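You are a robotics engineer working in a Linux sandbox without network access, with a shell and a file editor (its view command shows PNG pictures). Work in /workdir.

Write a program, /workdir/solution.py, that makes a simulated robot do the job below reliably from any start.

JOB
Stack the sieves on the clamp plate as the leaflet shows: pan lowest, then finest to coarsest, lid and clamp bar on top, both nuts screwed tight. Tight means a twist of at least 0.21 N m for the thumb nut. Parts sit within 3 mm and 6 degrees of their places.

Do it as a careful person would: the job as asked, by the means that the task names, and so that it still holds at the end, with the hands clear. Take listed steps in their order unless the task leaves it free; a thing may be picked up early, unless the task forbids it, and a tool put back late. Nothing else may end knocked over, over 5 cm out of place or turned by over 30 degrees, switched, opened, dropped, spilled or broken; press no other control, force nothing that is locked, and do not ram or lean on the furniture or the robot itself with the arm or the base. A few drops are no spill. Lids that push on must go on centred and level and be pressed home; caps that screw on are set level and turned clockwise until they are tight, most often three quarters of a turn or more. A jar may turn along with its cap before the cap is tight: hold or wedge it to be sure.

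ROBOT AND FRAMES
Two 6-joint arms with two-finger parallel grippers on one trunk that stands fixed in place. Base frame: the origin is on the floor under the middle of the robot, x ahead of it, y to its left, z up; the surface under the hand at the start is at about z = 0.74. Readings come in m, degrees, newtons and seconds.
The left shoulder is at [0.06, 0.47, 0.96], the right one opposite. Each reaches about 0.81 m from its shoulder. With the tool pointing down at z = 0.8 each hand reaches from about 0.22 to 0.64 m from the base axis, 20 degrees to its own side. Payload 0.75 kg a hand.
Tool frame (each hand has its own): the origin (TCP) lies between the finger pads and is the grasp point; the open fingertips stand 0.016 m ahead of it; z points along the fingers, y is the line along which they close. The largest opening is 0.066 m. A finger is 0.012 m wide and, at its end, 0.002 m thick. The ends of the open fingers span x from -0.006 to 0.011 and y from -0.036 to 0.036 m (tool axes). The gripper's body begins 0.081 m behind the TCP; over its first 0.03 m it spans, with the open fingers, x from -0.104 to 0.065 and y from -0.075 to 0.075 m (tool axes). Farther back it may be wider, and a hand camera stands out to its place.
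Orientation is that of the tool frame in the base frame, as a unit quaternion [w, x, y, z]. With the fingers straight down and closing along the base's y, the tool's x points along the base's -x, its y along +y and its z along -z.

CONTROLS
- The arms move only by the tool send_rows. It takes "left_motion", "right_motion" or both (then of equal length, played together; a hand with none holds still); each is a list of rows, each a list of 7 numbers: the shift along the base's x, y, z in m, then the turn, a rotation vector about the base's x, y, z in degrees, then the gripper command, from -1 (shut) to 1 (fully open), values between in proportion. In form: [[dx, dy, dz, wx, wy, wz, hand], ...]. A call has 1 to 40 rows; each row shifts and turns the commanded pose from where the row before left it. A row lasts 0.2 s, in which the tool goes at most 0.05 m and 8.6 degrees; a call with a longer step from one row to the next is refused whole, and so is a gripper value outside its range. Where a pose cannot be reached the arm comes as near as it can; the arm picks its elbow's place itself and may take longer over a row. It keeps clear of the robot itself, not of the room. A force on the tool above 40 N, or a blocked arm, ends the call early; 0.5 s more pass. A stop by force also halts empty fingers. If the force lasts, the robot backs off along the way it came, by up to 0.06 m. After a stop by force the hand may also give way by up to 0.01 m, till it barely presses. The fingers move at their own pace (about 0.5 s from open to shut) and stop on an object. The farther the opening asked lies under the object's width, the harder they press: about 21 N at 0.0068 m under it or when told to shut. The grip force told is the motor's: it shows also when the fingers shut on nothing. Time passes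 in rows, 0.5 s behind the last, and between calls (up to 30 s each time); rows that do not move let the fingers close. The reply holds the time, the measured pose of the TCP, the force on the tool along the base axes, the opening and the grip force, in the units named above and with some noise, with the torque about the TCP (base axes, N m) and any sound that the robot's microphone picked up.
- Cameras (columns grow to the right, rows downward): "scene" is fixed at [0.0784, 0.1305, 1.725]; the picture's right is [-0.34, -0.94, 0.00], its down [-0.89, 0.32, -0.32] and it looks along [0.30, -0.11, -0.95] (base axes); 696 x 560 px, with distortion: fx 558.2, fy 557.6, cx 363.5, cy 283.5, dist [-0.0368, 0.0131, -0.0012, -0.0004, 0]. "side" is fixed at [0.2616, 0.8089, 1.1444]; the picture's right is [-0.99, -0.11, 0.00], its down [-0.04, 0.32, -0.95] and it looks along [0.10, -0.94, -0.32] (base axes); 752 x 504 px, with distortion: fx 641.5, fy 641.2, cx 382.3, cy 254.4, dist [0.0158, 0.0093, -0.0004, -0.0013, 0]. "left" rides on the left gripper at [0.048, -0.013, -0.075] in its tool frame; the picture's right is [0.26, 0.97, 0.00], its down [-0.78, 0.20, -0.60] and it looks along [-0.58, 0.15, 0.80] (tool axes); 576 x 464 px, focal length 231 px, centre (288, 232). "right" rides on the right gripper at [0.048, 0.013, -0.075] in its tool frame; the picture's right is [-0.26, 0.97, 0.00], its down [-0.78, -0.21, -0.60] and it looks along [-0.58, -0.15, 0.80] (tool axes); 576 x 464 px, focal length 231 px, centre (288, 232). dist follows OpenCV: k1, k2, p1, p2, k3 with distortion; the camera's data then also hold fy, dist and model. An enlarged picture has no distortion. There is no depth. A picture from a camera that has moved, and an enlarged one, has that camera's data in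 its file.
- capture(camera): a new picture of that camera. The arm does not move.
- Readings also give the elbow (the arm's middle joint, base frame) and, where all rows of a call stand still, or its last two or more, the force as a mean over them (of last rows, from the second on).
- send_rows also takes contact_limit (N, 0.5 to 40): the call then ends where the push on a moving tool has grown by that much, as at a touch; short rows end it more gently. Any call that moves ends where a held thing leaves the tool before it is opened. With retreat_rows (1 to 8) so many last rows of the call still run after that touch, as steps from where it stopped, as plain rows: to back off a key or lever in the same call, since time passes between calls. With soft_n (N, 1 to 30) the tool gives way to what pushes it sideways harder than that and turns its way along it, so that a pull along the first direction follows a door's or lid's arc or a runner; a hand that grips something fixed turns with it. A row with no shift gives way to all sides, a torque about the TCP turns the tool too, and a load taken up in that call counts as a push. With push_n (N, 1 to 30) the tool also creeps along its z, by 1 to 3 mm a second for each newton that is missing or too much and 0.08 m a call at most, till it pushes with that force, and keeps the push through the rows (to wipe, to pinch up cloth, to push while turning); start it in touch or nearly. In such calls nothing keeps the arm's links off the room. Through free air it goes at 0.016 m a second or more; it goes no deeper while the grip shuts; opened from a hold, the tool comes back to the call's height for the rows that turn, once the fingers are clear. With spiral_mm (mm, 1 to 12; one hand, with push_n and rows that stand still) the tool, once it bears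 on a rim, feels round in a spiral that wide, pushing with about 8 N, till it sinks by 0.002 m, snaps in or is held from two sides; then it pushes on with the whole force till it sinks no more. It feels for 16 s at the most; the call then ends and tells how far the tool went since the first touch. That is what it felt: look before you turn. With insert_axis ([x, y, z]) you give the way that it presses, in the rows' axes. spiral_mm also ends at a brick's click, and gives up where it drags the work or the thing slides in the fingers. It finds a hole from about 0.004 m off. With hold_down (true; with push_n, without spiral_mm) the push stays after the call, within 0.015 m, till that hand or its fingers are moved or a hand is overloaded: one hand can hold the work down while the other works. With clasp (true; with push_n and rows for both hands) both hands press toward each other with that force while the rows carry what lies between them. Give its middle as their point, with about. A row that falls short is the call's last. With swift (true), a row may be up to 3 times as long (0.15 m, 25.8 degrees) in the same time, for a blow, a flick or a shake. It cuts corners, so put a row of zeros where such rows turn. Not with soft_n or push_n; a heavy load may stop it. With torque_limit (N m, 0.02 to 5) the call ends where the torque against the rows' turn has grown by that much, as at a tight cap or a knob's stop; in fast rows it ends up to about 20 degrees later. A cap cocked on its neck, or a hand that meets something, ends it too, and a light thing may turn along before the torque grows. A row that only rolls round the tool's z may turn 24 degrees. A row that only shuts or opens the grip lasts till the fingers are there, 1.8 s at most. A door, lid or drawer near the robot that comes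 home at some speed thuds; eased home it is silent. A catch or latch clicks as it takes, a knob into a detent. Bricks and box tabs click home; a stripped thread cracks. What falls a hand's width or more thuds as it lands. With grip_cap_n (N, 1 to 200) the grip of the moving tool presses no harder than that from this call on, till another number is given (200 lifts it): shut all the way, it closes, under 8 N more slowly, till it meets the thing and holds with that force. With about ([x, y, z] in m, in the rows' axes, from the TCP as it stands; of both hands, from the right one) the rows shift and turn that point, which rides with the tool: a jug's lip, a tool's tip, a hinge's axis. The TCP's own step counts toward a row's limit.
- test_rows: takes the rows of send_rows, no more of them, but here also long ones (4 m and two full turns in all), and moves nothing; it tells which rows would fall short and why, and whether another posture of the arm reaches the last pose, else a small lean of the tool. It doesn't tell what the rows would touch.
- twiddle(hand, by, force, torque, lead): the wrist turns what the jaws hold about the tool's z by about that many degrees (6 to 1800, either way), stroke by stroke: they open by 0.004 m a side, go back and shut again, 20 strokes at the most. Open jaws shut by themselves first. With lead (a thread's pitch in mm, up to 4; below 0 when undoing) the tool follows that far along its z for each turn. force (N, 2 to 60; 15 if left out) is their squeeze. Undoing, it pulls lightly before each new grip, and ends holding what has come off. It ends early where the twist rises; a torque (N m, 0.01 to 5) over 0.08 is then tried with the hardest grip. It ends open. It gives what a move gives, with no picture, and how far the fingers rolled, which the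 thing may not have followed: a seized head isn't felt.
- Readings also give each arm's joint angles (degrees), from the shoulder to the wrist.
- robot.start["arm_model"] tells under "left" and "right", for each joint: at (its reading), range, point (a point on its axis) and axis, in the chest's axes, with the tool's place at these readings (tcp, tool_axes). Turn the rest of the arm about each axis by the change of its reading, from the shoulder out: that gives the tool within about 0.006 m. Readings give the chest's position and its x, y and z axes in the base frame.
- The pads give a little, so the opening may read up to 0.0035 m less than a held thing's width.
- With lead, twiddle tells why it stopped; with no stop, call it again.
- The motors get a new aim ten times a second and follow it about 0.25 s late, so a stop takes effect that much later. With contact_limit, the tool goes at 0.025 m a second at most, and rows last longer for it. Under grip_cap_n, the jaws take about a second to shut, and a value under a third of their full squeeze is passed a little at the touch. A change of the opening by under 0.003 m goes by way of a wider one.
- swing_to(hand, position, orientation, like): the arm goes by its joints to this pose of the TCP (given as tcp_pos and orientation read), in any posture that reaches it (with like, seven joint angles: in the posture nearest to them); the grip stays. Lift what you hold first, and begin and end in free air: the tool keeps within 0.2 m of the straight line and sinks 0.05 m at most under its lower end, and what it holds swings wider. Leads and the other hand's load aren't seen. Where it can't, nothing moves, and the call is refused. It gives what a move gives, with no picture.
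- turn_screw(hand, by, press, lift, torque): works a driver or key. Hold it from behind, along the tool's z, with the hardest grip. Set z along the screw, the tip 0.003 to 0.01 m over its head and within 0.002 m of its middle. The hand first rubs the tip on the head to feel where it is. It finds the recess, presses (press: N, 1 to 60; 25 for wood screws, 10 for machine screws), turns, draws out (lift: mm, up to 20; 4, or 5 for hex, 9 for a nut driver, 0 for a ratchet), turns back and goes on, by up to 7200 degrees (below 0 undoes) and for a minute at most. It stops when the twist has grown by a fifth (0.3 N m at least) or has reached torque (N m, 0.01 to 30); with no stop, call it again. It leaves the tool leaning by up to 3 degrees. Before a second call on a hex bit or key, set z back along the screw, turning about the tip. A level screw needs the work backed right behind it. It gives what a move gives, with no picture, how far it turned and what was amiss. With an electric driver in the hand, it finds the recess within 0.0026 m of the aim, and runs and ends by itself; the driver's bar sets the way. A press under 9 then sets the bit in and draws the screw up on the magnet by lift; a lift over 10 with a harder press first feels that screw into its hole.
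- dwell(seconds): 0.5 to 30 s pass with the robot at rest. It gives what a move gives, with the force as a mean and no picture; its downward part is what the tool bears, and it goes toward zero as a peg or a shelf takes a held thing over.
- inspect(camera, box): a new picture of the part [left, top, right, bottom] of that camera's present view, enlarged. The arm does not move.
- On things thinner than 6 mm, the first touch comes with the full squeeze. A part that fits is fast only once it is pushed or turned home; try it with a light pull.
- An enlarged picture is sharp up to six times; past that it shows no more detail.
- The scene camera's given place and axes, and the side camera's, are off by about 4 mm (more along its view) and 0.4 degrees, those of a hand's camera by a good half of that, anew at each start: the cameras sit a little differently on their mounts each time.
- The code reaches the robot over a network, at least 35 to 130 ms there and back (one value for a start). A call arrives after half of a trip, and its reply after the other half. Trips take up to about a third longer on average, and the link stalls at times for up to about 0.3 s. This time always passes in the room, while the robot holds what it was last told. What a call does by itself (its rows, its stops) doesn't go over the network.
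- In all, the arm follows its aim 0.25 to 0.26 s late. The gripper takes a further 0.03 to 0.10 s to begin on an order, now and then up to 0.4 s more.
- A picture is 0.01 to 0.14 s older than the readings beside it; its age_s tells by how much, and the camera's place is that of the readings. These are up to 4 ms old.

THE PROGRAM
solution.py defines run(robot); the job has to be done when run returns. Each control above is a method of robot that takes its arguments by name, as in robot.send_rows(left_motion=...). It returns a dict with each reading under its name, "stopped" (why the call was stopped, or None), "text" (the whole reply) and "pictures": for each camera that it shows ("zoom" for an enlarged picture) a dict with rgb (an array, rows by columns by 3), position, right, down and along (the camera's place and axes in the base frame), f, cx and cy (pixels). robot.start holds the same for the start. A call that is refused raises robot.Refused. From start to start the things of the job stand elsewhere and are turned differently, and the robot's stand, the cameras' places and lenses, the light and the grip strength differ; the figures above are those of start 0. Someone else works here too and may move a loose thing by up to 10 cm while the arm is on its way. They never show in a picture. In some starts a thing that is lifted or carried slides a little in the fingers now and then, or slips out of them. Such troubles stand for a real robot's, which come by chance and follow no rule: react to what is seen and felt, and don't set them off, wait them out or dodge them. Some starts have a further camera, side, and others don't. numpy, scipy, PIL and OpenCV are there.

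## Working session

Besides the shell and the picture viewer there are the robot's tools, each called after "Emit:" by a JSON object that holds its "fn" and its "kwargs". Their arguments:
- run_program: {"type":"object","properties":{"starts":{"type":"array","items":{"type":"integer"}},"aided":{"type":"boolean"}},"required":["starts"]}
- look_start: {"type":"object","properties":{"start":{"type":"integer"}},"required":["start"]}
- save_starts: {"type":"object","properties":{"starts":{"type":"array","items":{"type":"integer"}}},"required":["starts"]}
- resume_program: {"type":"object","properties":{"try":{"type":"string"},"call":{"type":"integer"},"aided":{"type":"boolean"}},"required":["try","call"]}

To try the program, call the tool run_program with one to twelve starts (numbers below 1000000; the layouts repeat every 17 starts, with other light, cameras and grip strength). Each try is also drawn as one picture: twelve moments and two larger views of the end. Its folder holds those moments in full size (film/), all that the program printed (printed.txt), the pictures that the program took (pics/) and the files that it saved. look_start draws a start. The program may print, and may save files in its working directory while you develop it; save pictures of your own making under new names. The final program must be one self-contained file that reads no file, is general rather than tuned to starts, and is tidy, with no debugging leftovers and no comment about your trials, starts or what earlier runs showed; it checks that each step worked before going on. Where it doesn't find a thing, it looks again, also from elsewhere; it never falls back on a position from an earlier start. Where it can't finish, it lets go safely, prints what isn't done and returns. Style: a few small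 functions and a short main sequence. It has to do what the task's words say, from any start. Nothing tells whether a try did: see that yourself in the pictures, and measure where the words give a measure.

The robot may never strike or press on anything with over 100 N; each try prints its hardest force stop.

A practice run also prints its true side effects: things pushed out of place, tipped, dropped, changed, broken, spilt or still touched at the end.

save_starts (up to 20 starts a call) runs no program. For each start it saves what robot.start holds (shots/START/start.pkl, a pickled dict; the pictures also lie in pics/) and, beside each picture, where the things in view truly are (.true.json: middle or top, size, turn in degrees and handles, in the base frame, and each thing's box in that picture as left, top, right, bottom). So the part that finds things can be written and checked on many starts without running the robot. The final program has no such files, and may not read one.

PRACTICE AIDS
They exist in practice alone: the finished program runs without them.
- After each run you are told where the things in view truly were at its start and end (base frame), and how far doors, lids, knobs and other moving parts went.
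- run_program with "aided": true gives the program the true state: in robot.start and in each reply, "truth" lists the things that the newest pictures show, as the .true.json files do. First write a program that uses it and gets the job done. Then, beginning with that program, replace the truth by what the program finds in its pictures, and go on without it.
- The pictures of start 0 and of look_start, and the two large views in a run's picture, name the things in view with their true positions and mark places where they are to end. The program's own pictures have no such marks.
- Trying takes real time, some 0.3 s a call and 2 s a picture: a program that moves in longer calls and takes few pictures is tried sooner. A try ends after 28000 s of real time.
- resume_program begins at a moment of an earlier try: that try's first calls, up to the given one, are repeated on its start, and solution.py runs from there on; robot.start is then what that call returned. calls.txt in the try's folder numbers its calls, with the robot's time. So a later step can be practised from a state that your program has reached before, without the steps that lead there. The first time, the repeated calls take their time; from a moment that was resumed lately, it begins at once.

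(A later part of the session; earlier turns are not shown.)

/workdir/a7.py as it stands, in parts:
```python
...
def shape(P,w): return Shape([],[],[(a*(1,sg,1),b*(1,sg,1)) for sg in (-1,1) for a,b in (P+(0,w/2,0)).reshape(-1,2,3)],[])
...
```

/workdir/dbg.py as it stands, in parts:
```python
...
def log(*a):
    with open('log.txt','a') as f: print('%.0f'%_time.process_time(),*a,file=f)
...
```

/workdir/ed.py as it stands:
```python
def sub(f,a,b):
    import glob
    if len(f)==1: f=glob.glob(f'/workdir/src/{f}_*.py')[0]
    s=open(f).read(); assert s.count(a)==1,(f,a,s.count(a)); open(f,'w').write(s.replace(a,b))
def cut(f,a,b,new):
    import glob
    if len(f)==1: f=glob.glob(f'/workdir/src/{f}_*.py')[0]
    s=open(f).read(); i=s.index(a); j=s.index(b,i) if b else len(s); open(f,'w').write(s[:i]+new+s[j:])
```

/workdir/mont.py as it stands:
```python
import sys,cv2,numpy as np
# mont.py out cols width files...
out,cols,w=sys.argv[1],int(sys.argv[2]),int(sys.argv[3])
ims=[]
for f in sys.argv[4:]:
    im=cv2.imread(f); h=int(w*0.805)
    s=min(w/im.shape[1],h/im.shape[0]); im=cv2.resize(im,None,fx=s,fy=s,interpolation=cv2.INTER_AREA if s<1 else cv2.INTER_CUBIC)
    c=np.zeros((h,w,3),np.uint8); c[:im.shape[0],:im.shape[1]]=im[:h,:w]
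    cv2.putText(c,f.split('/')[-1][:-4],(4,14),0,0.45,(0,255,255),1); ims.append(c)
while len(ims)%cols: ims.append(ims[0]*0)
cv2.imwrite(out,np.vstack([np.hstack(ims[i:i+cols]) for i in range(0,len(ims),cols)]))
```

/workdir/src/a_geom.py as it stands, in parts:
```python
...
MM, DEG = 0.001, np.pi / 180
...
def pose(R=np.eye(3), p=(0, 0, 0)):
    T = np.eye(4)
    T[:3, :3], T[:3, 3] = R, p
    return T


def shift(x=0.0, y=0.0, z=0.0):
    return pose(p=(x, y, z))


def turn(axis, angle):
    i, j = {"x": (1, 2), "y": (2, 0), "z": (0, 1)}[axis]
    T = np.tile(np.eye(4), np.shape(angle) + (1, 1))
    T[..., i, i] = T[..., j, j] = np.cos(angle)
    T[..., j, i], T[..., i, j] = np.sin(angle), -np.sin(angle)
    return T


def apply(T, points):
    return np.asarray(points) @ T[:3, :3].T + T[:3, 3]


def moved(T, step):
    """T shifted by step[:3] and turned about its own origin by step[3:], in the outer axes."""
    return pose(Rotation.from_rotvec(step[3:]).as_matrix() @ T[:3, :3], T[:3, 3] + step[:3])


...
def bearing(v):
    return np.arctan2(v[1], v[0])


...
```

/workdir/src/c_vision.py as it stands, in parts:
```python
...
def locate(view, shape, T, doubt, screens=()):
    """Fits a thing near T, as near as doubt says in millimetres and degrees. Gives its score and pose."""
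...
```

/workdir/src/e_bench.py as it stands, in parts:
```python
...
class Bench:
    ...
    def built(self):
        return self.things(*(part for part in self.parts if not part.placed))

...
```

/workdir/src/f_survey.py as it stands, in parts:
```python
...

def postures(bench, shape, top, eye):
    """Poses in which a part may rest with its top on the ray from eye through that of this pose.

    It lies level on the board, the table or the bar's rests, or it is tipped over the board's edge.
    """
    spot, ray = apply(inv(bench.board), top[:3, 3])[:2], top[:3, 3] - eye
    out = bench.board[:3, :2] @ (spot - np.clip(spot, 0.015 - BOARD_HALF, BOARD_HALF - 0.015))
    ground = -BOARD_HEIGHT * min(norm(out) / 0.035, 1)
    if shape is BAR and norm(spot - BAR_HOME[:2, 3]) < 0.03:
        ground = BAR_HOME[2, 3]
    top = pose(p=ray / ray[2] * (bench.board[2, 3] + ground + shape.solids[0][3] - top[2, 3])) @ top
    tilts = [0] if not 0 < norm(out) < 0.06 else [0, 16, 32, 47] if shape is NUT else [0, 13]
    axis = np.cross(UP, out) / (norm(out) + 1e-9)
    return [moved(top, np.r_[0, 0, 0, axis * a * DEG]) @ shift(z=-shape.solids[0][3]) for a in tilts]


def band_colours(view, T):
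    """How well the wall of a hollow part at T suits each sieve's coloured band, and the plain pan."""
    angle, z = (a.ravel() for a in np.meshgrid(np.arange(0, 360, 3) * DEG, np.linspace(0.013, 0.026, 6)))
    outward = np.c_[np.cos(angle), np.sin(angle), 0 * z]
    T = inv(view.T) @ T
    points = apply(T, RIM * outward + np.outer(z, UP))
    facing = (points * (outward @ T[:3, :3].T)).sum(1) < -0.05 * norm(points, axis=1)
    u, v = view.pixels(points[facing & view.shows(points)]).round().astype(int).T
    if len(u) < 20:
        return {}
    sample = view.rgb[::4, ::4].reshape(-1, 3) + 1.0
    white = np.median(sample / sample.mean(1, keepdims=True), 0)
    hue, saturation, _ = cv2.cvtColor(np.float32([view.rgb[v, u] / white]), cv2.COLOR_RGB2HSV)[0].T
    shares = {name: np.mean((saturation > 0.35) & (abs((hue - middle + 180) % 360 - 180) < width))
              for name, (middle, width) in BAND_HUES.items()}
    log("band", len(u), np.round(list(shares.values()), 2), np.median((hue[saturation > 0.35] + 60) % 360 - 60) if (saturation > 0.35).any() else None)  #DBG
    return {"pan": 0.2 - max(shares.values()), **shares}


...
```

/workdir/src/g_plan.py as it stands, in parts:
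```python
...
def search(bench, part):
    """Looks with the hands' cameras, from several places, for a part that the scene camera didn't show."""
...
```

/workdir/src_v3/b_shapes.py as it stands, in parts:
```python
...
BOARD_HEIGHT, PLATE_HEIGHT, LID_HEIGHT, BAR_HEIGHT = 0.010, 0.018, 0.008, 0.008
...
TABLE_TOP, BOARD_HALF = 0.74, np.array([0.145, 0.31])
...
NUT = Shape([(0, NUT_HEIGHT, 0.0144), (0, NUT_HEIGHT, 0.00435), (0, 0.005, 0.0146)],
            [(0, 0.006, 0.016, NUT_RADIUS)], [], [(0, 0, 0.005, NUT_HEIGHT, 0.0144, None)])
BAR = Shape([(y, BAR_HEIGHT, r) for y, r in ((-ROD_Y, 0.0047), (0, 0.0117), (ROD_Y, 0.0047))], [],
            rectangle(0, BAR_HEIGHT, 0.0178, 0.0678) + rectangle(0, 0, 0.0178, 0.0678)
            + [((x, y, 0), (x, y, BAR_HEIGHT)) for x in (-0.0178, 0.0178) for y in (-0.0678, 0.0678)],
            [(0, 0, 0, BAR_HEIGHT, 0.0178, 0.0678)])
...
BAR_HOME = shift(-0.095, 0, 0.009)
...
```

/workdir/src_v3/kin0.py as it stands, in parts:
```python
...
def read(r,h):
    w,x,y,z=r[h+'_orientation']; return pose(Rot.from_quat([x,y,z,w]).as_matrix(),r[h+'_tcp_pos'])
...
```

Emit:
{"fn": "run_program", "kwargs": {"starts": [137,143,144,145,146,147,148,149,150,151,152,153], "aided": true}}

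```text
start 137: the program ran to its end; ended at 1687 s after 793 calls; force stops 0; side effects: none; picture: runs/043_start137/film.png
truly, at the start (base frame, m): sieve pan middle [0.413, 0.101, 0.766], turned -26.0 degrees; finest sieve middle [0.553, -0.327, 0.766], turned -142.0 degrees; fine sieve middle [0.391, -0.194, 0.766], turned 78.0 degrees; medium sieve middle [0.294, 0.087, 0.763], turned 73.0 degrees; coarse sieve middle [0.519, -0.209, 0.766], turned 57.0 degrees; coarsest sieve middle [0.542, 0.091, 0.766], turned 17.0 degrees; sieve lid middle [0.507, 0.247, 0.764], turned 17.0 degrees; clamp bar middle [0.362, -0.045, 0.763], turned -90.0 degrees; thumb nut middle [0.301, -0.22, 0.75], turned 153.0 degrees; thumb nut middle [0.406, -0.38, 0.748], turned 46.0 degrees; sieve clamp plate middle [0.487, -0.045, 0.851], turned -90.0 degrees; sieve kit board middle [0.457, -0.045, 0.749], turned -90.0 degrees; sieve leaflet middle [0.745, 0.034, 0.873], turned -82.0 degrees
truly, at the end (base frame, m): sieve pan middle [0.489, -0.044, 0.785], turned -83.0 degrees; finest sieve middle [0.489, -0.044, 0.811], turned -64.0 degrees; fine sieve middle [0.489, -0.044, 0.836], turned 134.0 degrees; medium sieve middle [0.489, -0.043, 0.862], turned -9.0 degrees; coarse sieve middle [0.489, -0.044, 0.888], turned 72.0 degrees; coarsest sieve middle [0.489, -0.043, 0.914], turned -33.0 degrees; sieve lid middle [0.489, -0.043, 0.938], turned 91.0 degrees; clamp bar middle [0.49, -0.045, 0.938], turned -89.0 degrees; thumb nut middle [0.488, 0.01, 0.95], turned 52.0 degrees; thumb nut middle [0.49, -0.098, 0.95], turned -160.0 degrees
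Setback: the coarsest sieve isn't where it was

start 143: the program ran to its end; ended at 701 s after 387 calls; force stops 0; side effects: none; picture: runs/043_start143/film.png
truly, at the start (base frame, m): sieve pan middle [0.343, 0.21, 0.763], turned 134.0 degrees; finest sieve middle [0.504, -0.352, 0.756], turned -165.0 degrees; fine sieve middle [0.422, -0.135, 0.766], turned -90.0 degrees; medium sieve middle [0.437, 0.337, 0.762], turned 118.0 degrees; coarse sieve middle [0.614, -0.295, 0.766], turned 163.0 degrees; coarsest sieve middle [0.612, 0.217, 0.766], turned 176.0 degrees; sieve lid middle [0.557, 0.325, 0.762], turned -90.0 degrees; clamp bar middle [0.412, 0.005, 0.763], turned -90.0 degrees; thumb nut middle [0.412, -0.251, 0.758], turned 8.0 degrees; thumb nut middle [0.312, -0.142, 0.748], turned -64.0 degrees; sieve clamp plate middle [0.537, 0.005, 0.851], turned -90.0 degrees; sieve kit board middle [0.507, 0.005, 0.749], turned -90.0 degrees
truly, at the end (base frame, m): sieve pan middle [0.537, 0.005, 0.785], turned 136.0 degrees; finest sieve middle [0.536, 0.005, 0.811], turned -46.0 degrees; fine sieve middle [0.537, 0.006, 0.837], turned -15.0 degrees; medium sieve middle [0.537, 0.006, 0.863], turned -25.0 degrees; coarse sieve middle [0.44, 0.012, 0.78], turned -127.0 degrees; coarsest sieve middle [0.612, 0.217, 0.766], turned 176.0 degrees; sieve lid middle [0.557, 0.325, 0.762], turned -90.0 degrees; clamp bar middle [0.412, 0.005, 0.763], turned -90.0 degrees; thumb nut middle [0.412, -0.251, 0.758], turned 8.0 degrees; thumb nut middle [0.312, -0.142, 0.748], turned -64.0 degrees
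Setback: stopped in row 14 (right hand): the held thing left the tool; the commanded pose is now the measured one
Setback: the coarse sieve isn't where it was
Setback: this is the pan, not the coarse sieve
Setback: this is the pan, not the coarse sieve
Setback: the coarse sieve isn't where it was
Setback: this is the pan, not the coarse sieve
Not done: putting on the coarse sieve, putting on the coarsest sieve, putting on the lid, putting on the clamp bar, putting on the left nut, putting on the right nut, snugging the right nut, tightening the left nut, tightening the right nut

start 144: the program ran to its end; ended at 1748 s after 876 calls; force stops 0; side effects: none; picture: runs/043_start144/film.png
truly, at the start (base frame, m): sieve pan middle [0.375, 0.146, 0.766], turned 142.0 degrees; finest sieve middle [0.555, -0.335, 0.762], turned -147.0 degrees; fine sieve middle [0.346, -0.269, 0.763], turned -7.0 degrees; medium sieve middle [0.417, 0.269, 0.766], turned 83.0 degrees; coarse sieve middle [0.367, -0.157, 0.766], turned -26.0 degrees; coarsest sieve middle [0.558, 0.199, 0.766], turned -179.0 degrees; sieve lid middle [0.542, 0.31, 0.764], turned -124.0 degrees; clamp bar middle [0.412, 0.005, 0.763], turned -90.0 degrees; thumb nut middle [0.608, -0.245, 0.758], turned -111.0 degrees; thumb nut middle [0.539, -0.134, 0.758], turned 135.0 degrees; sieve clamp plate middle [0.537, 0.005, 0.851], turned -90.0 degrees; sieve kit board middle [0.507, 0.005, 0.749], turned -90.0 degrees
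truly, at the end (base frame, m): sieve pan middle [0.539, 0.004, 0.785], turned 89.0 degrees; finest sieve middle [0.539, 0.003, 0.811], turned -33.0 degrees; fine sieve middle [0.538, 0.003, 0.836], turned -17.0 degrees; medium sieve middle [0.538, 0.004, 0.862], turned -34.0 degrees; coarse sieve middle [0.538, 0.004, 0.888], turned 86.0 degrees; coarsest sieve middle [0.538, 0.005, 0.914], turned 143.0 degrees; sieve lid middle [0.539, 0.005, 0.938], turned 124.0 degrees; clamp bar middle [0.54, 0.003, 0.938], turned -87.0 degrees; thumb nut middle [0.542, -0.05, 0.95], turned 151.0 degrees; thumb nut middle [0.536, 0.058, 0.95], turned 73.0 degrees

start 145: the program ran to its end; ended at 1635 s after 802 calls; force stops 0; side effects: none; picture: runs/043_start145/film.png
truly, at the start (base frame, m): sieve pan middle [0.403, 0.1, 0.766], turned -18.0 degrees; finest sieve middle [0.496, -0.386, 0.761], turned -43.0 degrees; fine sieve middle [0.366, -0.345, 0.766], turned -16.0 degrees; medium sieve middle [0.333, 0.225, 0.766], turned -18.0 degrees; coarse sieve middle [0.451, -0.221, 0.766], turned -114.0 degrees; coarsest sieve middle [0.522, 0.112, 0.766], turned 142.0 degrees; sieve lid middle [0.516, 0.234, 0.764], turned 73.0 degrees; clamp bar middle [0.362, -0.045, 0.763], turned -90.0 degrees; thumb nut middle [0.303, -0.075, 0.753], turned 114.0 degrees; thumb nut middle [0.572, -0.268, 0.758], turned 91.0 degrees; sieve clamp plate middle [0.487, -0.045, 0.851], turned -90.0 degrees; sieve kit board middle [0.457, -0.045, 0.749], turned -90.0 degrees
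truly, at the end (base frame, m): sieve pan middle [0.488, -0.045, 0.785], turned 96.0 degrees; finest sieve middle [0.487, -0.045, 0.811], turned 87.0 degrees; fine sieve middle [0.488, -0.044, 0.837], turned -165.0 degrees; medium sieve middle [0.487, -0.044, 0.862], turned 72.0 degrees; coarse sieve middle [0.488, -0.044, 0.888], turned -96.0 degrees; coarsest sieve middle [0.488, -0.044, 0.914], turned 160.0 degrees; sieve lid middle [0.488, -0.044, 0.938], turned 138.0 degrees; clamp bar middle [0.488, -0.045, 0.938], turned -90.0 degrees; thumb nut middle [0.488, -0.098, 0.95], turned -94.0 degrees; thumb nut middle [0.488, 0.01, 0.95], turned 83.0 degrees
Setback: the pan isn't where it was

start 146: the program ran to its end; ended at 1828 s after 892 calls; force stops 0; side effects: none; picture: runs/043_start146/film.png
truly, at the start (base frame, m): sieve pan middle [0.4, 0.091, 0.766], turned -14.0 degrees; finest sieve middle [0.537, -0.32, 0.766], turned -135.0 degrees; fine sieve middle [0.303, -0.18, 0.764], turned 28.0 degrees; medium sieve middle [0.331, 0.201, 0.766], turned -113.0 degrees; coarse sieve middle [0.54, -0.192, 0.766], turned 28.0 degrees; coarsest sieve middle [0.52, 0.171, 0.766], turned -135.0 degrees; sieve lid middle [0.546, 0.286, 0.76], turned 169.0 degrees; clamp bar middle [0.362, -0.045, 0.763], turned -90.0 degrees; thumb nut middle [0.301, -0.281, 0.751], turned 114.0 degrees; thumb nut middle [0.37, -0.353, 0.758], turned -4.0 degrees; sieve clamp plate middle [0.487, -0.045, 0.851], turned -90.0 degrees; sieve kit board middle [0.457, -0.045, 0.749], turned -90.0 degrees
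truly, at the end (base frame, m): sieve pan middle [0.487, -0.043, 0.785], turned -71.0 degrees; finest sieve middle [0.486, -0.043, 0.811], turned 121.0 degrees; fine sieve middle [0.487, -0.043, 0.836], turned -168.0 degrees; medium sieve middle [0.487, -0.043, 0.862], turned 140.0 degrees; coarse sieve middle [0.487, -0.044, 0.888], turned 47.0 degrees; coarsest sieve middle [0.487, -0.044, 0.914], turned 177.0 degrees; sieve lid middle [0.488, -0.044, 0.938], turned 40.0 degrees; clamp bar middle [0.488, -0.043, 0.938], turned -89.0 degrees; thumb nut middle [0.488, -0.097, 0.95], turned -111.0 degrees; thumb nut middle [0.486, 0.011, 0.95], turned -61.0 degrees
Setback: the coarse sieve isn't where it was
Setback: stopped in row 8 (left hand): the held thing left the tool; the commanded pose is now the measured one
Setback: the clamp bar isn't in the fingers as it should be

start 147: the program ran to its end; ended at 1654 s after 833 calls; force stops 0; side effects: none; picture: runs/043_start147/film.png
truly, at the start (base frame, m): sieve pan middle [0.319, 0.093, 0.766], turned -145.0 degrees; finest sieve middle [0.509, -0.323, 0.766], turned -118.0 degrees; fine sieve middle [0.321, -0.183, 0.766], turned 89.0 degrees; medium sieve middle [0.332, 0.204, 0.766], turned 1.0 degrees; coarse sieve middle [0.583, -0.215, 0.766], turned 2.0 degrees; coarsest sieve middle [0.554, 0.096, 0.766], turned 28.0 degrees; sieve lid middle [0.484, 0.301, 0.756], turned -172.0 degrees; clamp bar middle [0.362, -0.045, 0.763], turned -90.0 degrees; thumb nut middle [0.323, -0.367, 0.75], turned -155.0 degrees; thumb nut middle [0.412, -0.209, 0.758], turned -20.0 degrees; sieve clamp plate middle [0.487, -0.045, 0.851], turned -90.0 degrees; sieve kit board middle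 [0.457, -0.045, 0.749], turned -90.0 degrees
truly, at the end (base frame, m): sieve pan middle [0.49, -0.043, 0.785], turned 87.0 degrees; finest sieve middle [0.49, -0.043, 0.811], turned -60.0 degrees; fine sieve middle [0.49, -0.043, 0.836], turned 169.0 degrees; medium sieve middle [0.491, -0.043, 0.862], turned -97.0 degrees; coarse sieve middle [0.491, -0.043, 0.888], turned 22.0 degrees; coarsest sieve middle [0.491, -0.043, 0.914], turned 37.0 degrees; sieve lid middle [0.491, -0.043, 0.938], turned 45.0 degrees; clamp bar middle [0.492, -0.044, 0.938], turned -88.0 degrees; thumb nut middle [0.493, -0.097, 0.95], turned -101.0 degrees; thumb nut middle [0.488, 0.011, 0.95], turned 49.0 degrees

start 148: the program ran to its end; ended at 1906 s after 946 calls; force stops 0; side effects: none; picture: runs/043_start148/film.png
truly, at the start (base frame, m): sieve pan middle [0.343, -0.004, 0.763], turned 141.0 degrees; finest sieve middle [0.543, -0.423, 0.766], turned 101.0 degrees; fine sieve middle [0.343, -0.373, 0.763], turned -14.0 degrees; medium sieve middle [0.409, 0.134, 0.766], turned -100.0 degrees; coarse sieve middle [0.632, -0.289, 0.766], turned -174.0 degrees; coarsest sieve middle [0.584, 0.042, 0.766], turned 106.0 degrees; sieve lid middle [0.581, 0.146, 0.764], turned 171.0 degrees; clamp bar middle [0.412, -0.145, 0.763], turned -90.0 degrees; thumb nut middle [0.325, -0.208, 0.748], turned -76.0 degrees; thumb nut middle [0.457, -0.481, 0.748], turned 164.0 degrees; sieve kit board middle [0.507, -0.145, 0.749], turned -90.0 degrees; sieve clamp plate middle [0.537, -0.145, 0.851], turned -90.0 degrees
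truly, at the end (base frame, m): sieve pan middle [0.535, -0.144, 0.785], turned -29.0 degrees; finest sieve middle [0.536, -0.144, 0.811], turned -27.0 degrees; fine sieve middle [0.536, -0.143, 0.836], turned 44.0 degrees; medium sieve middle [0.537, -0.143, 0.862], turned -166.0 degrees; coarse sieve middle [0.537, -0.143, 0.888], turned -142.0 degrees; coarsest sieve middle [0.537, -0.144, 0.914], turned 58.0 degrees; sieve lid middle [0.538, -0.144, 0.938], turned 138.0 degrees; clamp bar middle [0.537, -0.144, 0.938], turned -89.0 degrees; thumb nut middle [0.535, -0.09, 0.95], turned -18.0 degrees; thumb nut middle [0.537, -0.198, 0.95], turned 135.0 degrees

start 149: the program ran to its end; ended at 2030 s after 1082 calls; force stops 0; side effects: none; picture: runs/043_start149/film.png
truly, at the start (base frame, m): sieve pan middle [0.369, 0.027, 0.766], turned -90.0 degrees; finest sieve middle [0.629, -0.246, 0.766], turned -91.0 degrees; fine sieve middle [0.476, -0.411, 0.765], turned 89.0 degrees; medium sieve middle [0.375, 0.149, 0.766], turned -124.0 degrees; coarse sieve middle [0.368, -0.425, 0.763], turned -158.0 degrees; coarsest sieve middle [0.548, 0.057, 0.766], turned -99.0 degrees; sieve lid middle [0.52, 0.236, 0.76], turned -103.0 degrees; clamp bar middle [0.412, -0.095, 0.763], turned -90.0 degrees; thumb nut middle [0.571, -0.416, 0.751], turned -172.0 degrees; thumb nut middle [0.344, -0.272, 0.748], turned -22.0 degrees; sieve clamp plate middle [0.537, -0.095, 0.851], turned -90.0 degrees; sieve kit board middle [0.507, -0.095, 0.749], turned -90.0 degrees
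truly, at the end (base frame, m): sieve pan middle [0.538, -0.093, 0.785], turned 141.0 degrees; finest sieve middle [0.538, -0.092, 0.811], turned -120.0 degrees; fine sieve middle [0.539, -0.092, 0.837], turned 161.0 degrees; medium sieve middle [0.539, -0.092, 0.862], turned 167.0 degrees; coarse sieve middle [0.54, -0.092, 0.888], turned -54.0 degrees; coarsest sieve middle [0.541, -0.092, 0.914], turned -42.0 degrees; sieve lid middle [0.541, -0.092, 0.938], turned -155.0 degrees; clamp bar middle [0.539, -0.093, 0.938], turned -88.0 degrees; thumb nut middle [0.54, -0.147, 0.95], turned 131.0 degrees; thumb nut middle [0.536, -0.039, 0.95], turned 43.0 degrees
Setback: the pan isn't in the fingers as it should be
Setback: something is in the left hand's way
Setback: the coarsest sieve doesn't sit properly

start 150: the program ran to its end; ended at 1665 s after 852 calls; force stops 0; side effects: none; picture: runs/043_start150/film.png
truly, at the start (base frame, m): sieve pan middle [0.461, -0.152, 0.766], turned -61.0 degrees; finest sieve middle [0.621, -0.229, 0.766], turned -10.0 degrees; fine sieve middle [0.449, -0.361, 0.756], turned -130.0 degrees; medium sieve middle [0.453, 0.259, 0.766], turned -176.0 degrees; coarse sieve middle [0.336, -0.129, 0.762], turned 113.0 degrees; coarsest sieve middle [0.437, 0.151, 0.766], turned 169.0 degrees; sieve lid middle [0.555, 0.255, 0.764], turned -94.0 degrees; clamp bar middle [0.412, 0.005, 0.763], turned -90.0 degrees; thumb nut middle [0.598, -0.122, 0.758], turned 140.0 degrees; thumb nut middle [0.537, -0.337, 0.748], turned -97.0 degrees; sieve kit board middle [0.507, 0.005, 0.749], turned -90.0 degrees; sieve clamp plate middle [0.537, 0.005, 0.851], turned -90.0 degrees
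truly, at the end (base frame, m): sieve pan middle [0.535, 0.006, 0.785], turned -171.0 degrees; finest sieve middle [0.535, 0.006, 0.811], turned 18.0 degrees; fine sieve middle [0.535, 0.006, 0.836], turned -6.0 degrees; medium sieve middle [0.535, 0.006, 0.862], turned 74.0 degrees; coarse sieve middle [0.536, 0.006, 0.888], turned 158.0 degrees; coarsest sieve middle [0.536, 0.006, 0.914], turned -179.0 degrees; sieve lid middle [0.536, 0.006, 0.938], turned -88.0 degrees; clamp bar middle [0.536, 0.006, 0.938], turned -89.0 degrees; thumb nut middle [0.537, -0.048, 0.95], turned -18.0 degrees; thumb nut middle [0.534, 0.06, 0.95], turned -131.0 degrees
Setback: the coarsest sieve isn't where it was
Setback: the left nut doesn't sit properly

start 151: the program ran to its end; ended at 1701 s after 827 calls; force stops 0; side effects: none; picture: runs/043_start151/film.png
truly, at the start (base frame, m): sieve pan middle [0.291, 0.161, 0.762], turned 90.0 degrees; finest sieve middle [0.529, -0.311, 0.765], turned 32.0 degrees; fine sieve middle [0.372, -0.135, 0.766], turned -90.0 degrees; medium sieve middle [0.415, 0.277, 0.766], turned -150.0 degrees; coarse sieve middle [0.329, -0.341, 0.758], turned 98.0 degrees; coarsest sieve middle [0.436, 0.158, 0.766], turned -90.0 degrees; sieve lid middle [0.539, 0.267, 0.764], turned -35.0 degrees; clamp bar middle [0.362, 0.005, 0.763], turned -90.0 degrees; thumb nut middle [0.276, -0.005, 0.748], turned 3.0 degrees; thumb nut middle [0.427, -0.333, 0.748], turned 78.0 degrees; sieve clamp plate middle [0.487, 0.005, 0.851], turned -90.0 degrees; sieve kit board middle [0.457, 0.005, 0.749], turned -90.0 degrees
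truly, at the end (base frame, m): sieve pan middle [0.488, 0.006, 0.785], turned 7.0 degrees; finest sieve middle [0.488, 0.006, 0.811], turned 152.0 degrees; fine sieve middle [0.488, 0.005, 0.837], turned -49.0 degrees; medium sieve middle [0.488, 0.006, 0.862], turned 165.0 degrees; coarse sieve middle [0.488, 0.006, 0.888], turned -111.0 degrees; coarsest sieve middle [0.488, 0.007, 0.914], turned -132.0 degrees; sieve lid middle [0.488, 0.007, 0.938], turned -34.0 degrees; clamp bar middle [0.49, 0.006, 0.938], turned -89.0 degrees; thumb nut middle [0.488, 0.06, 0.95], turned 21.0 degrees; thumb nut middle [0.49, -0.048, 0.95], turned -62.0 degrees

start 152: the program ran to its end; ended at 1532 s after 771 calls; force stops 0; side effects: none; picture: runs/043_start152/film.png
truly, at the start (base frame, m): sieve pan middle [0.395, 0.16, 0.766], turned -5.0 degrees; finest sieve middle [0.553, -0.274, 0.766], turned 28.0 degrees; fine sieve middle [0.332, -0.155, 0.766], turned -57.0 degrees; medium sieve middle [0.299, 0.288, 0.764], turned 49.0 degrees; coarse sieve middle [0.446, -0.145, 0.766], turned 167.0 degrees; coarsest sieve middle [0.487, 0.145, 0.766], turned -90.0 degrees; sieve lid middle [0.559, 0.321, 0.763], turned -24.0 degrees; clamp bar middle [0.362, 0.005, 0.763], turned -90.0 degrees; thumb nut middle [0.39, -0.335, 0.748], turned -171.0 degrees; thumb nut middle [0.298, 0.025, 0.75], turned 176.0 degrees; sieve clamp plate middle [0.487, 0.005, 0.851], turned -90.0 degrees; sieve kit board middle [0.457, 0.005, 0.749], turned -90.0 degrees
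truly, at the end (base frame, m): sieve pan middle [0.488, 0.005, 0.785], turned -89.0 degrees; finest sieve middle [0.489, 0.006, 0.811], turned 115.0 degrees; fine sieve middle [0.488, 0.006, 0.837], turned -17.0 degrees; medium sieve middle [0.488, 0.006, 0.862], turned 107.0 degrees; coarse sieve middle [0.488, 0.006, 0.888], turned -158.0 degrees; coarsest sieve middle [0.488, 0.005, 0.914], turned -80.0 degrees; sieve lid middle [0.488, 0.005, 0.938], turned -112.0 degrees; clamp bar middle [0.488, 0.005, 0.938], turned -90.0 degrees; thumb nut middle [0.488, -0.049, 0.95], turned 173.0 degrees; thumb nut middle [0.488, 0.059, 0.95], turned -131.0 degrees

start 153: the program ran to its end; ended at 1607 s after 800 calls; force stops 0; side effects: none; picture: runs/043_start153/film.png
truly, at the start (base frame, m): sieve pan middle [0.299, 0.137, 0.764], turned 143.0 degrees; finest sieve middle [0.464, -0.305, 0.766], turned 178.0 degrees; fine sieve middle [0.372, -0.185, 0.766], turned -90.0 degrees; medium sieve middle [0.389, 0.273, 0.765], turned -144.0 degrees; coarse sieve middle [0.558, -0.238, 0.766], turned -85.0 degrees; coarsest sieve middle [0.489, 0.137, 0.766], turned -165.0 degrees; sieve lid middle [0.525, 0.257, 0.764], turned -17.0 degrees; clamp bar middle [0.362, -0.045, 0.763], turned -90.0 degrees; thumb nut middle [0.28, -0.287, 0.748], turned -66.0 degrees; thumb nut middle [0.269, -0.231, 0.748], turned 54.0 degrees; sieve clamp plate middle [0.487, -0.045, 0.851], turned -90.0 degrees; sieve kit board middle [0.457, -0.045, 0.749], turned -90.0 degrees; sieve leaflet middle [0.735, 0.001, 0.873], turned -95.0 degrees
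truly, at the end (base frame, m): sieve pan middle [0.488, -0.045, 0.785], turned 45.0 degrees; finest sieve middle [0.489, -0.045, 0.811], turned 24.0 degrees; fine sieve middle [0.489, -0.044, 0.837], turned 137.0 degrees; medium sieve middle [0.489, -0.044, 0.862], turned 96.0 degrees; coarse sieve middle [0.489, -0.045, 0.888], turned -65.0 degrees; coarsest sieve middle [0.49, -0.045, 0.914], turned 148.0 degrees; sieve lid middle [0.49, -0.045, 0.938], turned -146.0 degrees; clamp bar middle [0.489, -0.045, 0.938], turned -89.0 degrees; thumb nut middle [0.489, -0.098, 0.95], turned 103.0 degrees; thumb nut middle [0.488, 0.01, 0.95], turned -39.0 degrees
```

```bash
cd /workdir; awk '/putting on the coarse sieve/,0' runs/043_start143/log.txt | cut -c1-170 | grep -v "^[0-9]* d[0-9]* locate.*\(thumb\|clamp\|sieve \)" | head -70
```

```text
82 ##### state279.pkl putting on the coarse sieve t= None 00:05:42
84 d075 locate 0.83 n273 [0.0 -0.0 0.0 0.1 0.2 -0.1]
84 stand moved 0.13253612646939772
84 == coarse sieve 2.05 right 35
85 d076 locate 0.69 n302 [1.5 -0.3 4.3 0.8 -0.4 -0.0] ERR coarse [-6.4 9.4 0.3] tilt 0.5/0
85 band 252 [0.   0.   0.   0.92 0.  ] 23.596981
86 d077 locate 0.64 n304 [0.1 -0.4 -0.3 -0.7 -0.0 -0.0] ERR coarse [-6.3 9.2 -0.0] tilt 0.4/0
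86 at grasp [-0.2 -0.2 0.2 -0.4 0.1 0.3]
86 shut [0.1 -0.1 0.5 -0.2 -0.0 0.1] 0.0025 20.8
86 d078 locate 0.66 n257 [1.1 4.0 -16.8 7.3 3.5 -0.0] ERR coarse [-7.0 8.8 0.1] tilt 7.7/8
87 TEXT 298 ['heard: thud', 'stopped in row 14 (right hand): the held thing left the tool; the commanded pose is now the measured one']
87 HALT stopped in row 14 (right hand): the held thing left the tool; the commanded pose is now the measured one [57.2, 26.3, 0.0, 80.1, -10.3, 37.6, 7.9] [3.3, 5.8, 1.4]
87 TROUBLE stopped in row 14 (right hand): the held thing left the tool; the commanded pose is now the measured one attempt>put_on>place>seat>travel>go>follow>send>halt
88 d079 locate 0.81 n273 [0.0 -0.0 0.0 0.1 0.2 -0.1]
88 stand moved 0.1699099210127111
89 d080 locate 0.70 n497 [-0.2 0.8 -1.4 0.9 0.1 -0.0] ERR coarse [-8.8 9.4 -1.4] tilt 1.0/0
89 band 186 [0.   0.   0.   0.   0.88] -0.6335449
90 d081 locate 0.46 n497 [0.4 1.6 0.4 0.5 -0.7 -0.0] ERR coarse [-7.2 9.5 -13.6] tilt 0.8/28
91 d082 locate 0.51 n404 [3.4 3.9 0.1 1.9 -1.1 0.0] ERR coarse [-4.3 11.4 -14.0] tilt 2.2/28
91 band 192 [0.01 0.   0.   0.   0.  ] 197.61551
98 spotted [('coarse sieve', [0.436, 0.024, 0.75]), ('coarsest sieve', [0.603, 0.227, 0.749]), ('lid', [0.548, 0.331, 0.746]), ('clamp bar', [0.404, 0.015, 0.759]), ('lef
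98 == coarse sieve 2.03 left 40
99 d095 locate 0.32 n277 [-1.4 2.4 8.3 9.9 -2.8 0.1] ERR coarse [-6.5 11.0 -6.0] tilt 12.4/28
99 TROUBLE the coarse sieve isn't where it was attempt>put_on>place>fetch>pick>look_at
100 d096 locate 0.81 n272 [0.0 -0.0 0.0 0.1 0.2 -0.1]
100 stand moved 0.12837127141211527
101 d097 locate 0.70 n497 [-0.2 0.8 -1.3 1.0 0.1 -0.0] ERR coarse [-8.8 9.4 -1.3] tilt 1.0/0
101 band 186 [0.   0.   0.   0.   0.88] -0.79763794
102 d098 locate 0.46 n497 [0.3 1.8 0.2 0.6 -0.4 0.0] ERR coarse [-7.3 9.7 -13.8] tilt 0.7/28
103 d099 locate 0.50 n401 [3.9 1.0 0.1 -0.3 0.7 0.0] ERR coarse [-3.3 9.1 -13.9] tilt 0.8/28
109 spotted [('coarse sieve', [0.437, 0.021, 0.75]), ('coarsest sieve', [0.603, 0.227, 0.749]), ('lid', [0.548, 0.331, 0.745]), ('clamp bar', [0.404, 0.015, 0.759]), ('le
110 == coarse sieve 2.09 left 35
111 d111 locate 0.36 n272 [-7.7 1.9 4.3 4.6 3.1 -0.1] ERR coarse [-10.1 9.6 -9.7] tilt 5.8/28
111 band 258 [0. 0. 0. 0. 0.] 32.01303
111 TROUBLE this is the pan, not the coarse sieve attempt>put_on>place>fetch>pick>check_band
112 d112 locate 0.81 n273 [0.0 -0.0 0.0 0.1 0.2 -0.1]
112 stand moved 0.16970989954945254
113 d113 locate 0.71 n497 [-0.2 0.8 -1.5 0.8 0.2 -0.0] ERR coarse [-8.8 9.4 -1.5] tilt 0.8/0
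113 band 192 [0.   0.   0.   0.   0.86] -0.61639404
114 d114 locate 0.46 n496 [0.1 2.0 0.5 0.9 0.0 0.0] ERR coarse [-7.3 9.8 -13.5] tilt 0.9/28
115 d115 locate 0.49 n402 [4.0 1.0 0.4 -0.3 0.7 0.0] ERR coarse [-3.2 9.1 -13.6] tilt 0.8/28
122 spotted [('coarse sieve', [0.437, 0.021, 0.75]), ('coarsest sieve', [0.603, 0.227, 0.749]), ('lid', [0.548, 0.331, 0.745]), ('clamp bar', [0.404, 0.015, 0.759]), ('le
122 == coarse sieve 2.11 left 35
123 d127 locate 0.36 n270 [-7.2 -1.4 3.2 -3.4 2.5 0.0] ERR coarse [-9.7 8.7 -10.4] tilt 4.9/28
123 band 252 [0.02 0.   0.   0.   0.  ] 212.03986
123 TROUBLE this is the pan, not the coarse sieve attempt>put_on>place>fetch>pick>check_band
124 d128 locate 0.81 n272 [0.0 -0.0 0.0 0.1 0.2 -0.1]
124 stand moved 0.14192845852566577
125 d129 locate 0.70 n480 [-0.3 0.7 -2.2 0.1 0.5 0.0] ERR coarse [-8.8 9.5 -2.2] tilt 0.5/0
125 band 210 [0.   0.   0.   0.   0.86] -0.64305115
126 d130 locate 0.46 n497 [0.4 1.7 0.3 0.6 -0.6 -0.0] ERR coarse [-7.2 9.6 -13.7] tilt 0.8/28
127 d131 locate 0.51 n405 [3.4 3.9 -0.0 2.0 -1.1 0.0] ERR coarse [-4.3 11.4 -14.0] tilt 2.3/28
127 band 192 [0. 0. 0. 0. 0.] 195.31796
133 spotted [('coarse sieve', [0.436, 0.024, 0.75]), ('coarsest sieve', [0.603, 0.226, 0.748]), ('lid', [0.548, 0.331, 0.746]), ('clamp bar', [0.404, 0.015, 0.759]), ('le
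134 == coarse sieve 2.02 left 40
134 d143 locate 0.30 n277 [-2.0 2.6 8.2 10.6 -1.9 0.1] ERR coarse [-6.8 11.1 -6.2] tilt 13.0/28
134 TROUBLE the coarse sieve isn't where it was attempt>put_on>place>fetch>pick>look_at
136 d144 locate 0.81 n273 [0.0 -0.0 0.0 0.1 0.2 -0.1]
136 stand moved 0.16574847592954625
137 d145 locate 0.70 n497 [-0.2 0.8 -1.4 0.9 0.1 -0.0] ERR coarse [-8.8 9.4 -1.4] tilt 0.9/0
137 band 186 [0.   0.   0.   0.   0.88] -0.6422882
138 d146 locate 0.46 n497 [0.3 1.8 0.2 0.6 -0.4 0.0] ERR coarse [-7.3 9.7 -13.8] tilt 0.7/28
138 d147 locate 0.50 n401 [3.9 1.1 0.1 -0.1 0.7 -0.0] ERR coarse [-3.3 9.1 -13.9] tilt 0.7/28
145 spotted [('coarse sieve', [0.436, 0.021, 0.75]), ('coarsest sieve', [0.603, 0.227, 0.749]), ('lid', [0.548, 0.332, 0.741]), ('clamp bar', [0.404, 0.015, 0.759]), ('le
145 == coarse sieve 2.09 left 35
146 d159 locate 0.36 n267 [-6.8 0.3 3.4 0.3 2.8 -0.0] ERR coarse [-9.4 9.3 -10.5] tilt 3.5/28
146 band 258 [0.   0.   0.   0.01 0.  ] 24.084442
146 TROUBLE this is the pan, not the coarse sieve attempt>put_on>place>fetch>pick>check_band
147 d160 locate 0.81 n273 [0.0 -0.0 0.0 0.1 0.2 -0.1]
147 stand moved 0.1642469174145989
```

```bash
cd /workdir; ls runs/043_start143/end*; python3 mont.py /tmp/m.png 2 700 runs/043_start143/end*.jpg
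```

```text
runs/043_start143/end_scene.jpg
runs/043_start143/end_side.jpg
```

View /tmp/m.png

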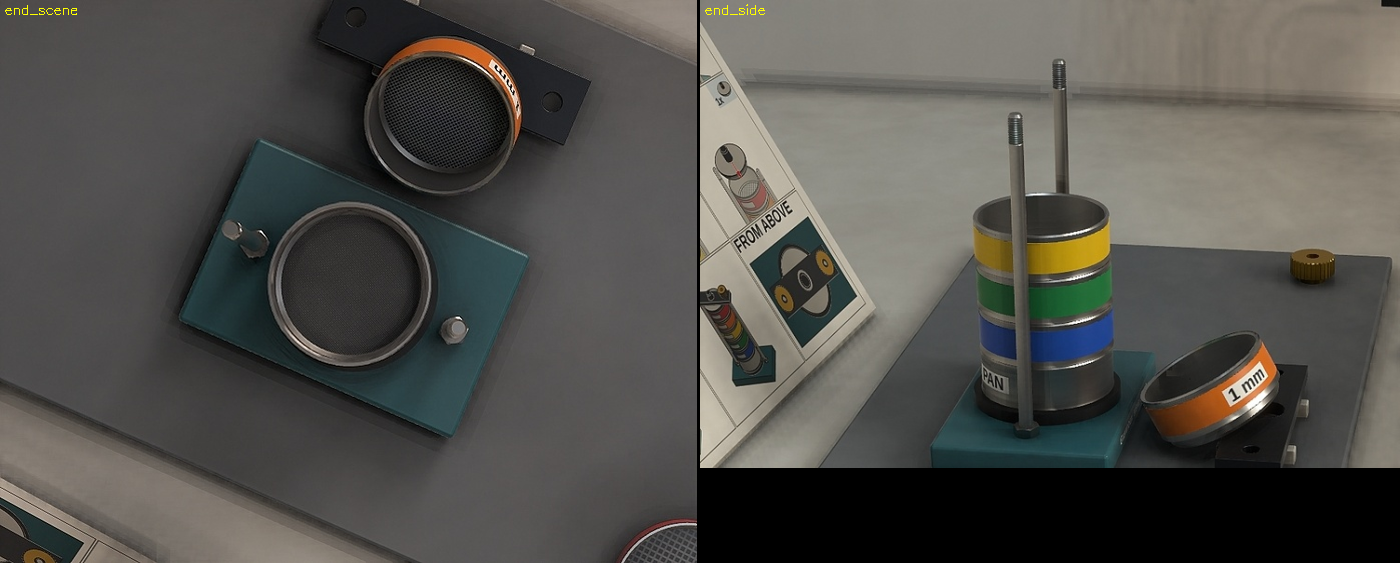

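```bash
cd /workdir; cat > d2.py <<'P'
import glob,re,numpy as np
rows=[]
for d in sorted(glob.glob('runs/03[6-9]*')+glob.glob('runs/04*')):
    try: L=open(d+'/log.txt').read().split('\n')
    except: continue
    name=''
    for i,l in enumerate(L):
        if ' == ' in l: name=l.split('== ')[1]
        if ' shut ' in l:
            ev=[];j=i+1
            while j<len(L) and ' above ' not in L[j] and 'TROUBLE' not in L[j] and ' down ' not in L[j]:
                m=re.search(r'locate ([\d.]+) (?:n\d+ )?\[(.*?)\]',L[j])
                if m: ev.append((float(m[1]),np.array(list(map(float,m[2].split())))))
                j+=1
            bad='TROUBLE' in L[j] and 'clamp plate' not in L[j]
            big=any(np.linalg.norm(v[:3])>6 or np.linalg.norm(v[3:])>9 for s,v in ev)
            rows.append(1)
            if bad or big: print(d[5:],name,'|',' ; '.join('%.2f %s'%(s,' '.join('%.0f'%x for x in v[:5])) for s,v in ev),'|',L[j].split(' ',1)[1][8:60] if bad else '')
print(len(rows))
P
python3 d2.py; python3 mont.py /tmp/m.png 2 750 runs/043_start143/d077.jpg runs/043_start143/d078.jpg
```

```text
039_start32 pan 1.74 right 45 |  | the pan isn't in the fingers as it should be attempt
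039_start32 pan 1.68 right 50 |  | the pan isn't in the fingers as it should be attempt
040_start103 left nut 2.02 right 30 |  | the left nut isn't in the fingers as it should be at
040_start109 pan 1.12 left 50 | 0.61 1 0 -6 0 1 | 
040_start109 fine sieve 2.0 right 40 | 0.66 1 -3 0 -2 0 | stopped in row 2 (right hand): the held thing left t
040_start109 fine sieve 1.72 left 45 |  | the fine sieve isn't in the fingers as it should be 
040_start32 finest sieve 2.03 right 40 | 0.67 -0 -4 0 -3 1 | stopped in row 11 (right hand): the held thing left 
040_start32 coarsest sieve 2.12 left 25 | 0.68 1 -2 -1 -1 -0 | stopped in row 9 (left hand): the held thing left th
040_start38 left nut 2.24 left 35 |  | the left nut is stuck attempt>put_on>place>fetch>pic
041_start114 medium sieve 1.82 right 45 |  | the medium sieve isn't in the fingers as it should b
041_start117 clamp bar 1.98 left 40 | 0.82 0 -0 1 0 -0 | stopped in row 7 (left hand): the held thing left th
041_start122 finest sieve 2.0 right 40 |  | the finest sieve isn't in the fingers as it should b
041_start122 left nut 2.04 left 30 |  | the left nut isn't in the fingers as it should be at
041_start123 left nut 2.18 left 30 |  | the left nut isn't in the fingers as it should be at
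041_start127 coarse sieve 2.01 right 35 | 0.62 4 -2 -13 -0 -6 ; 0.71 0 -0 0 -0 -1 | 
042_start132 coarsest sieve 1.82 left 60 | 0.64 -1 -2 2 -6 -1 | stopped in row 8 (left hand): the held thing left th
042_start139 clamp bar 1.54 left 55 | 0.84 -0 -0 0 0 -1 | stopped in row 9 (left hand): the held thing left th
043_start143 coarse sieve 2.05 right 35 | 0.66 1 4 -17 7 4 | stopped in row 14 (right hand): the held thing left 
043_start145 coarse sieve 2.27 right 20 | 0.68 -0 -0 -11 -0 0 ; 0.72 -0 -0 -0 -1 1 | 
043_start146 finest sieve 1.97 right 45 | 0.70 -3 2 -10 -2 0 ; 0.69 -0 -0 -0 -1 0 | 
043_start146 coarsest sieve 2.07 left 35 | 0.73 -0 0 1 2 -1 | stopped in row 8 (left hand): the held thing left th
043_start146 coarsest sieve 1.74 left 35 | 0.71 1 -0 -9 -1 2 ; 0.69 -2 -0 -6 1 4 | 
043_start146 clamp bar 2.04 right 30 |  | the clamp bar isn't in the fingers as it should be a
043_start149 pan 1.98 right 45 |  | the pan isn't in the fingers as it should be attempt
043_start149 coarsest sieve 1.84 left 60 | 0.68 -0 -2 1 -5 -2 ; 0.72 5 -8 -0 -8 -5 | something is in the left hand's way attempt>put_on>p
707
```

View /tmp/m.png

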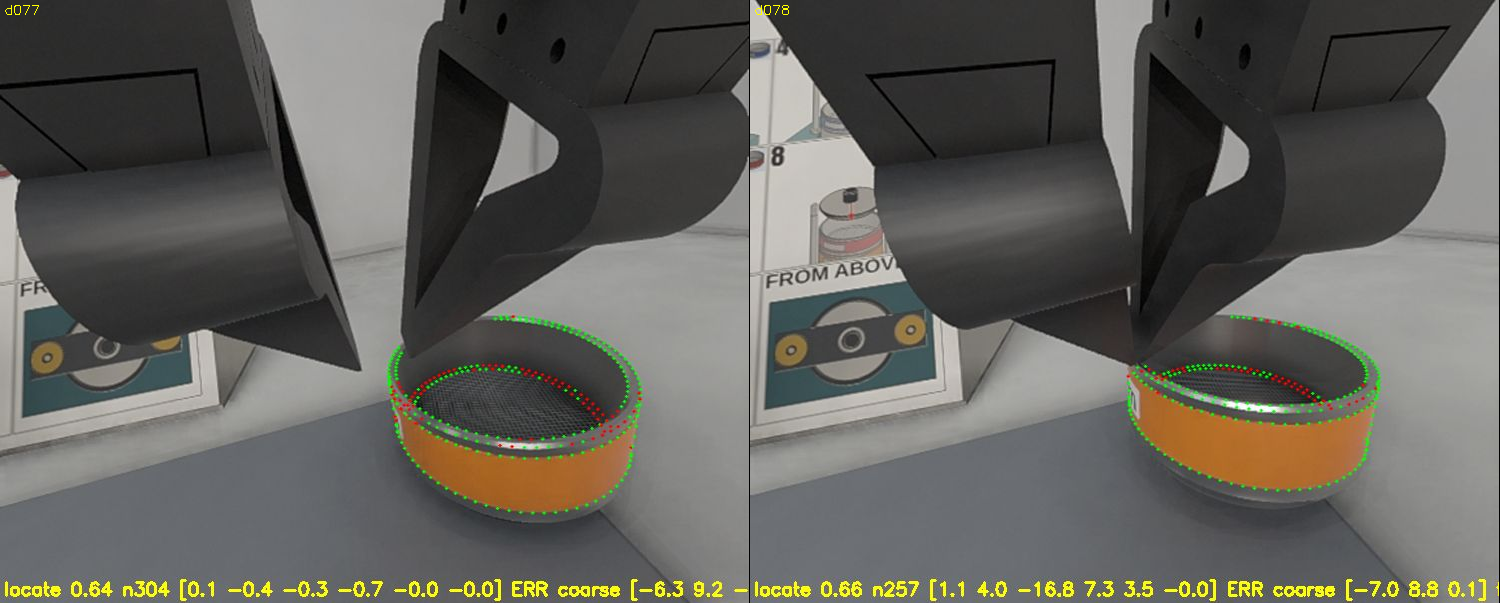

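```bash
cd /workdir; rm -rf src_v4; cp -r src src_v4; python3 - <<'P'
from ed import *
cut('f','def postures','def band_colours','''def usual_postures(bench, shape, spot):
    """Heights over the board and tilts: level on the board, the table or the bar's rests, or over the board's edge."""
    spot = apply(inv(bench.board), spot)[:2]
    if shape is BAR and norm(spot - BAR_HOME[:2, 3]) < 0.03:
        return [(BAR_HOME[2, 3], 0, 0)]
    out = bench.board[:3, :2] @ (spot - np.clip(spot, 0.015 - BOARD_HALF, BOARD_HALF - 0.015))
    tilts = [0] if not 0 < norm(out) < 0.06 else [0, 16, 32, 47] if shape is NUT else [0, 13]
    return [(-BOARD_HEIGHT * min(norm(out) / 0.035, 1), angle * DEG, bearing(out)) for angle in tilts]


def fallen_postures(bench, shape, spot):
    """Heights and tilts of a part that has fallen and lies or leans on another."""
    return [(0.02, 0, 0)] + [(0.7 * shape.solids[0][4] * np.sin(angle * DEG), angle * DEG, way * DEG)
                             for angle, apart in ((15, 60), (30, 36), (45, 30)) for way in range(0, 360, apart)]


def fit_posture(bench, view, shape, top, postures):
    """The best fit of a shape, in one of these postures, with its top on the ray through that of this pose."""
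    height, ray, fits = shape.solids[0][3], (top - view.T)[:3, 3], []
    doubt = ((4, 4, 1.5), (1, 1, 5)) if len(postures) == 1 else (4, 5)
    for ground, angle, way in postures:
        along = ray / ray[2] * (bench.board[2, 3] + ground + height - top[2, 3])
        T = moved(top, np.r_[along, angle * turn("z", way)[:3, 1]]) @ shift(z=-height)
        fits.append(locate(view, shape, T, doubt, bench.built()))
    return best(fits)


''')
P
cat > d3.py <<'P'
import glob,re,numpy as np,collections
# scores of the right scene fits in first surveys
S=collections.defaultdict(list)
for d in sorted(glob.glob('runs/04*')):
    best={}
    for l in open(d+'/log.txt'):
        if 'spotted' in l: break
        m=re.search(r'locate ([\d.]+) .*ERR (.{1,7}) \[(.*?)\] tilt ([\d.]+)/(\d+)',l)
        if m: S[m[2].strip()].append(float(m[1]))
for k,v in S.items(): print(k,np.histogram(v,np.arange(.3,1.01,.05))[0])
P
python3 d3.py
```

```text
medium [ 0  0  0  0  0  0  0 14 28 28  0  0  0  0]
coarse [ 0  0  0  1  0  0  3 12 55 42  2  0  0  0]
finest [ 0  0  0  1  0  0  8 11 31 14  2  0  0  0]
fine s [ 0  0  0  0  1  0  2 22 23 18  1  0  0  0]
sieve [35  0  0  0  3  3 15 37 21 33 23  4  0  0]
clamp [ 0  0  0  0  0  0  0  6 17 18  7  0  0  0]
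thumb [14  9 13 14  9 18 53 50 39 26 12 24  9  0]
```

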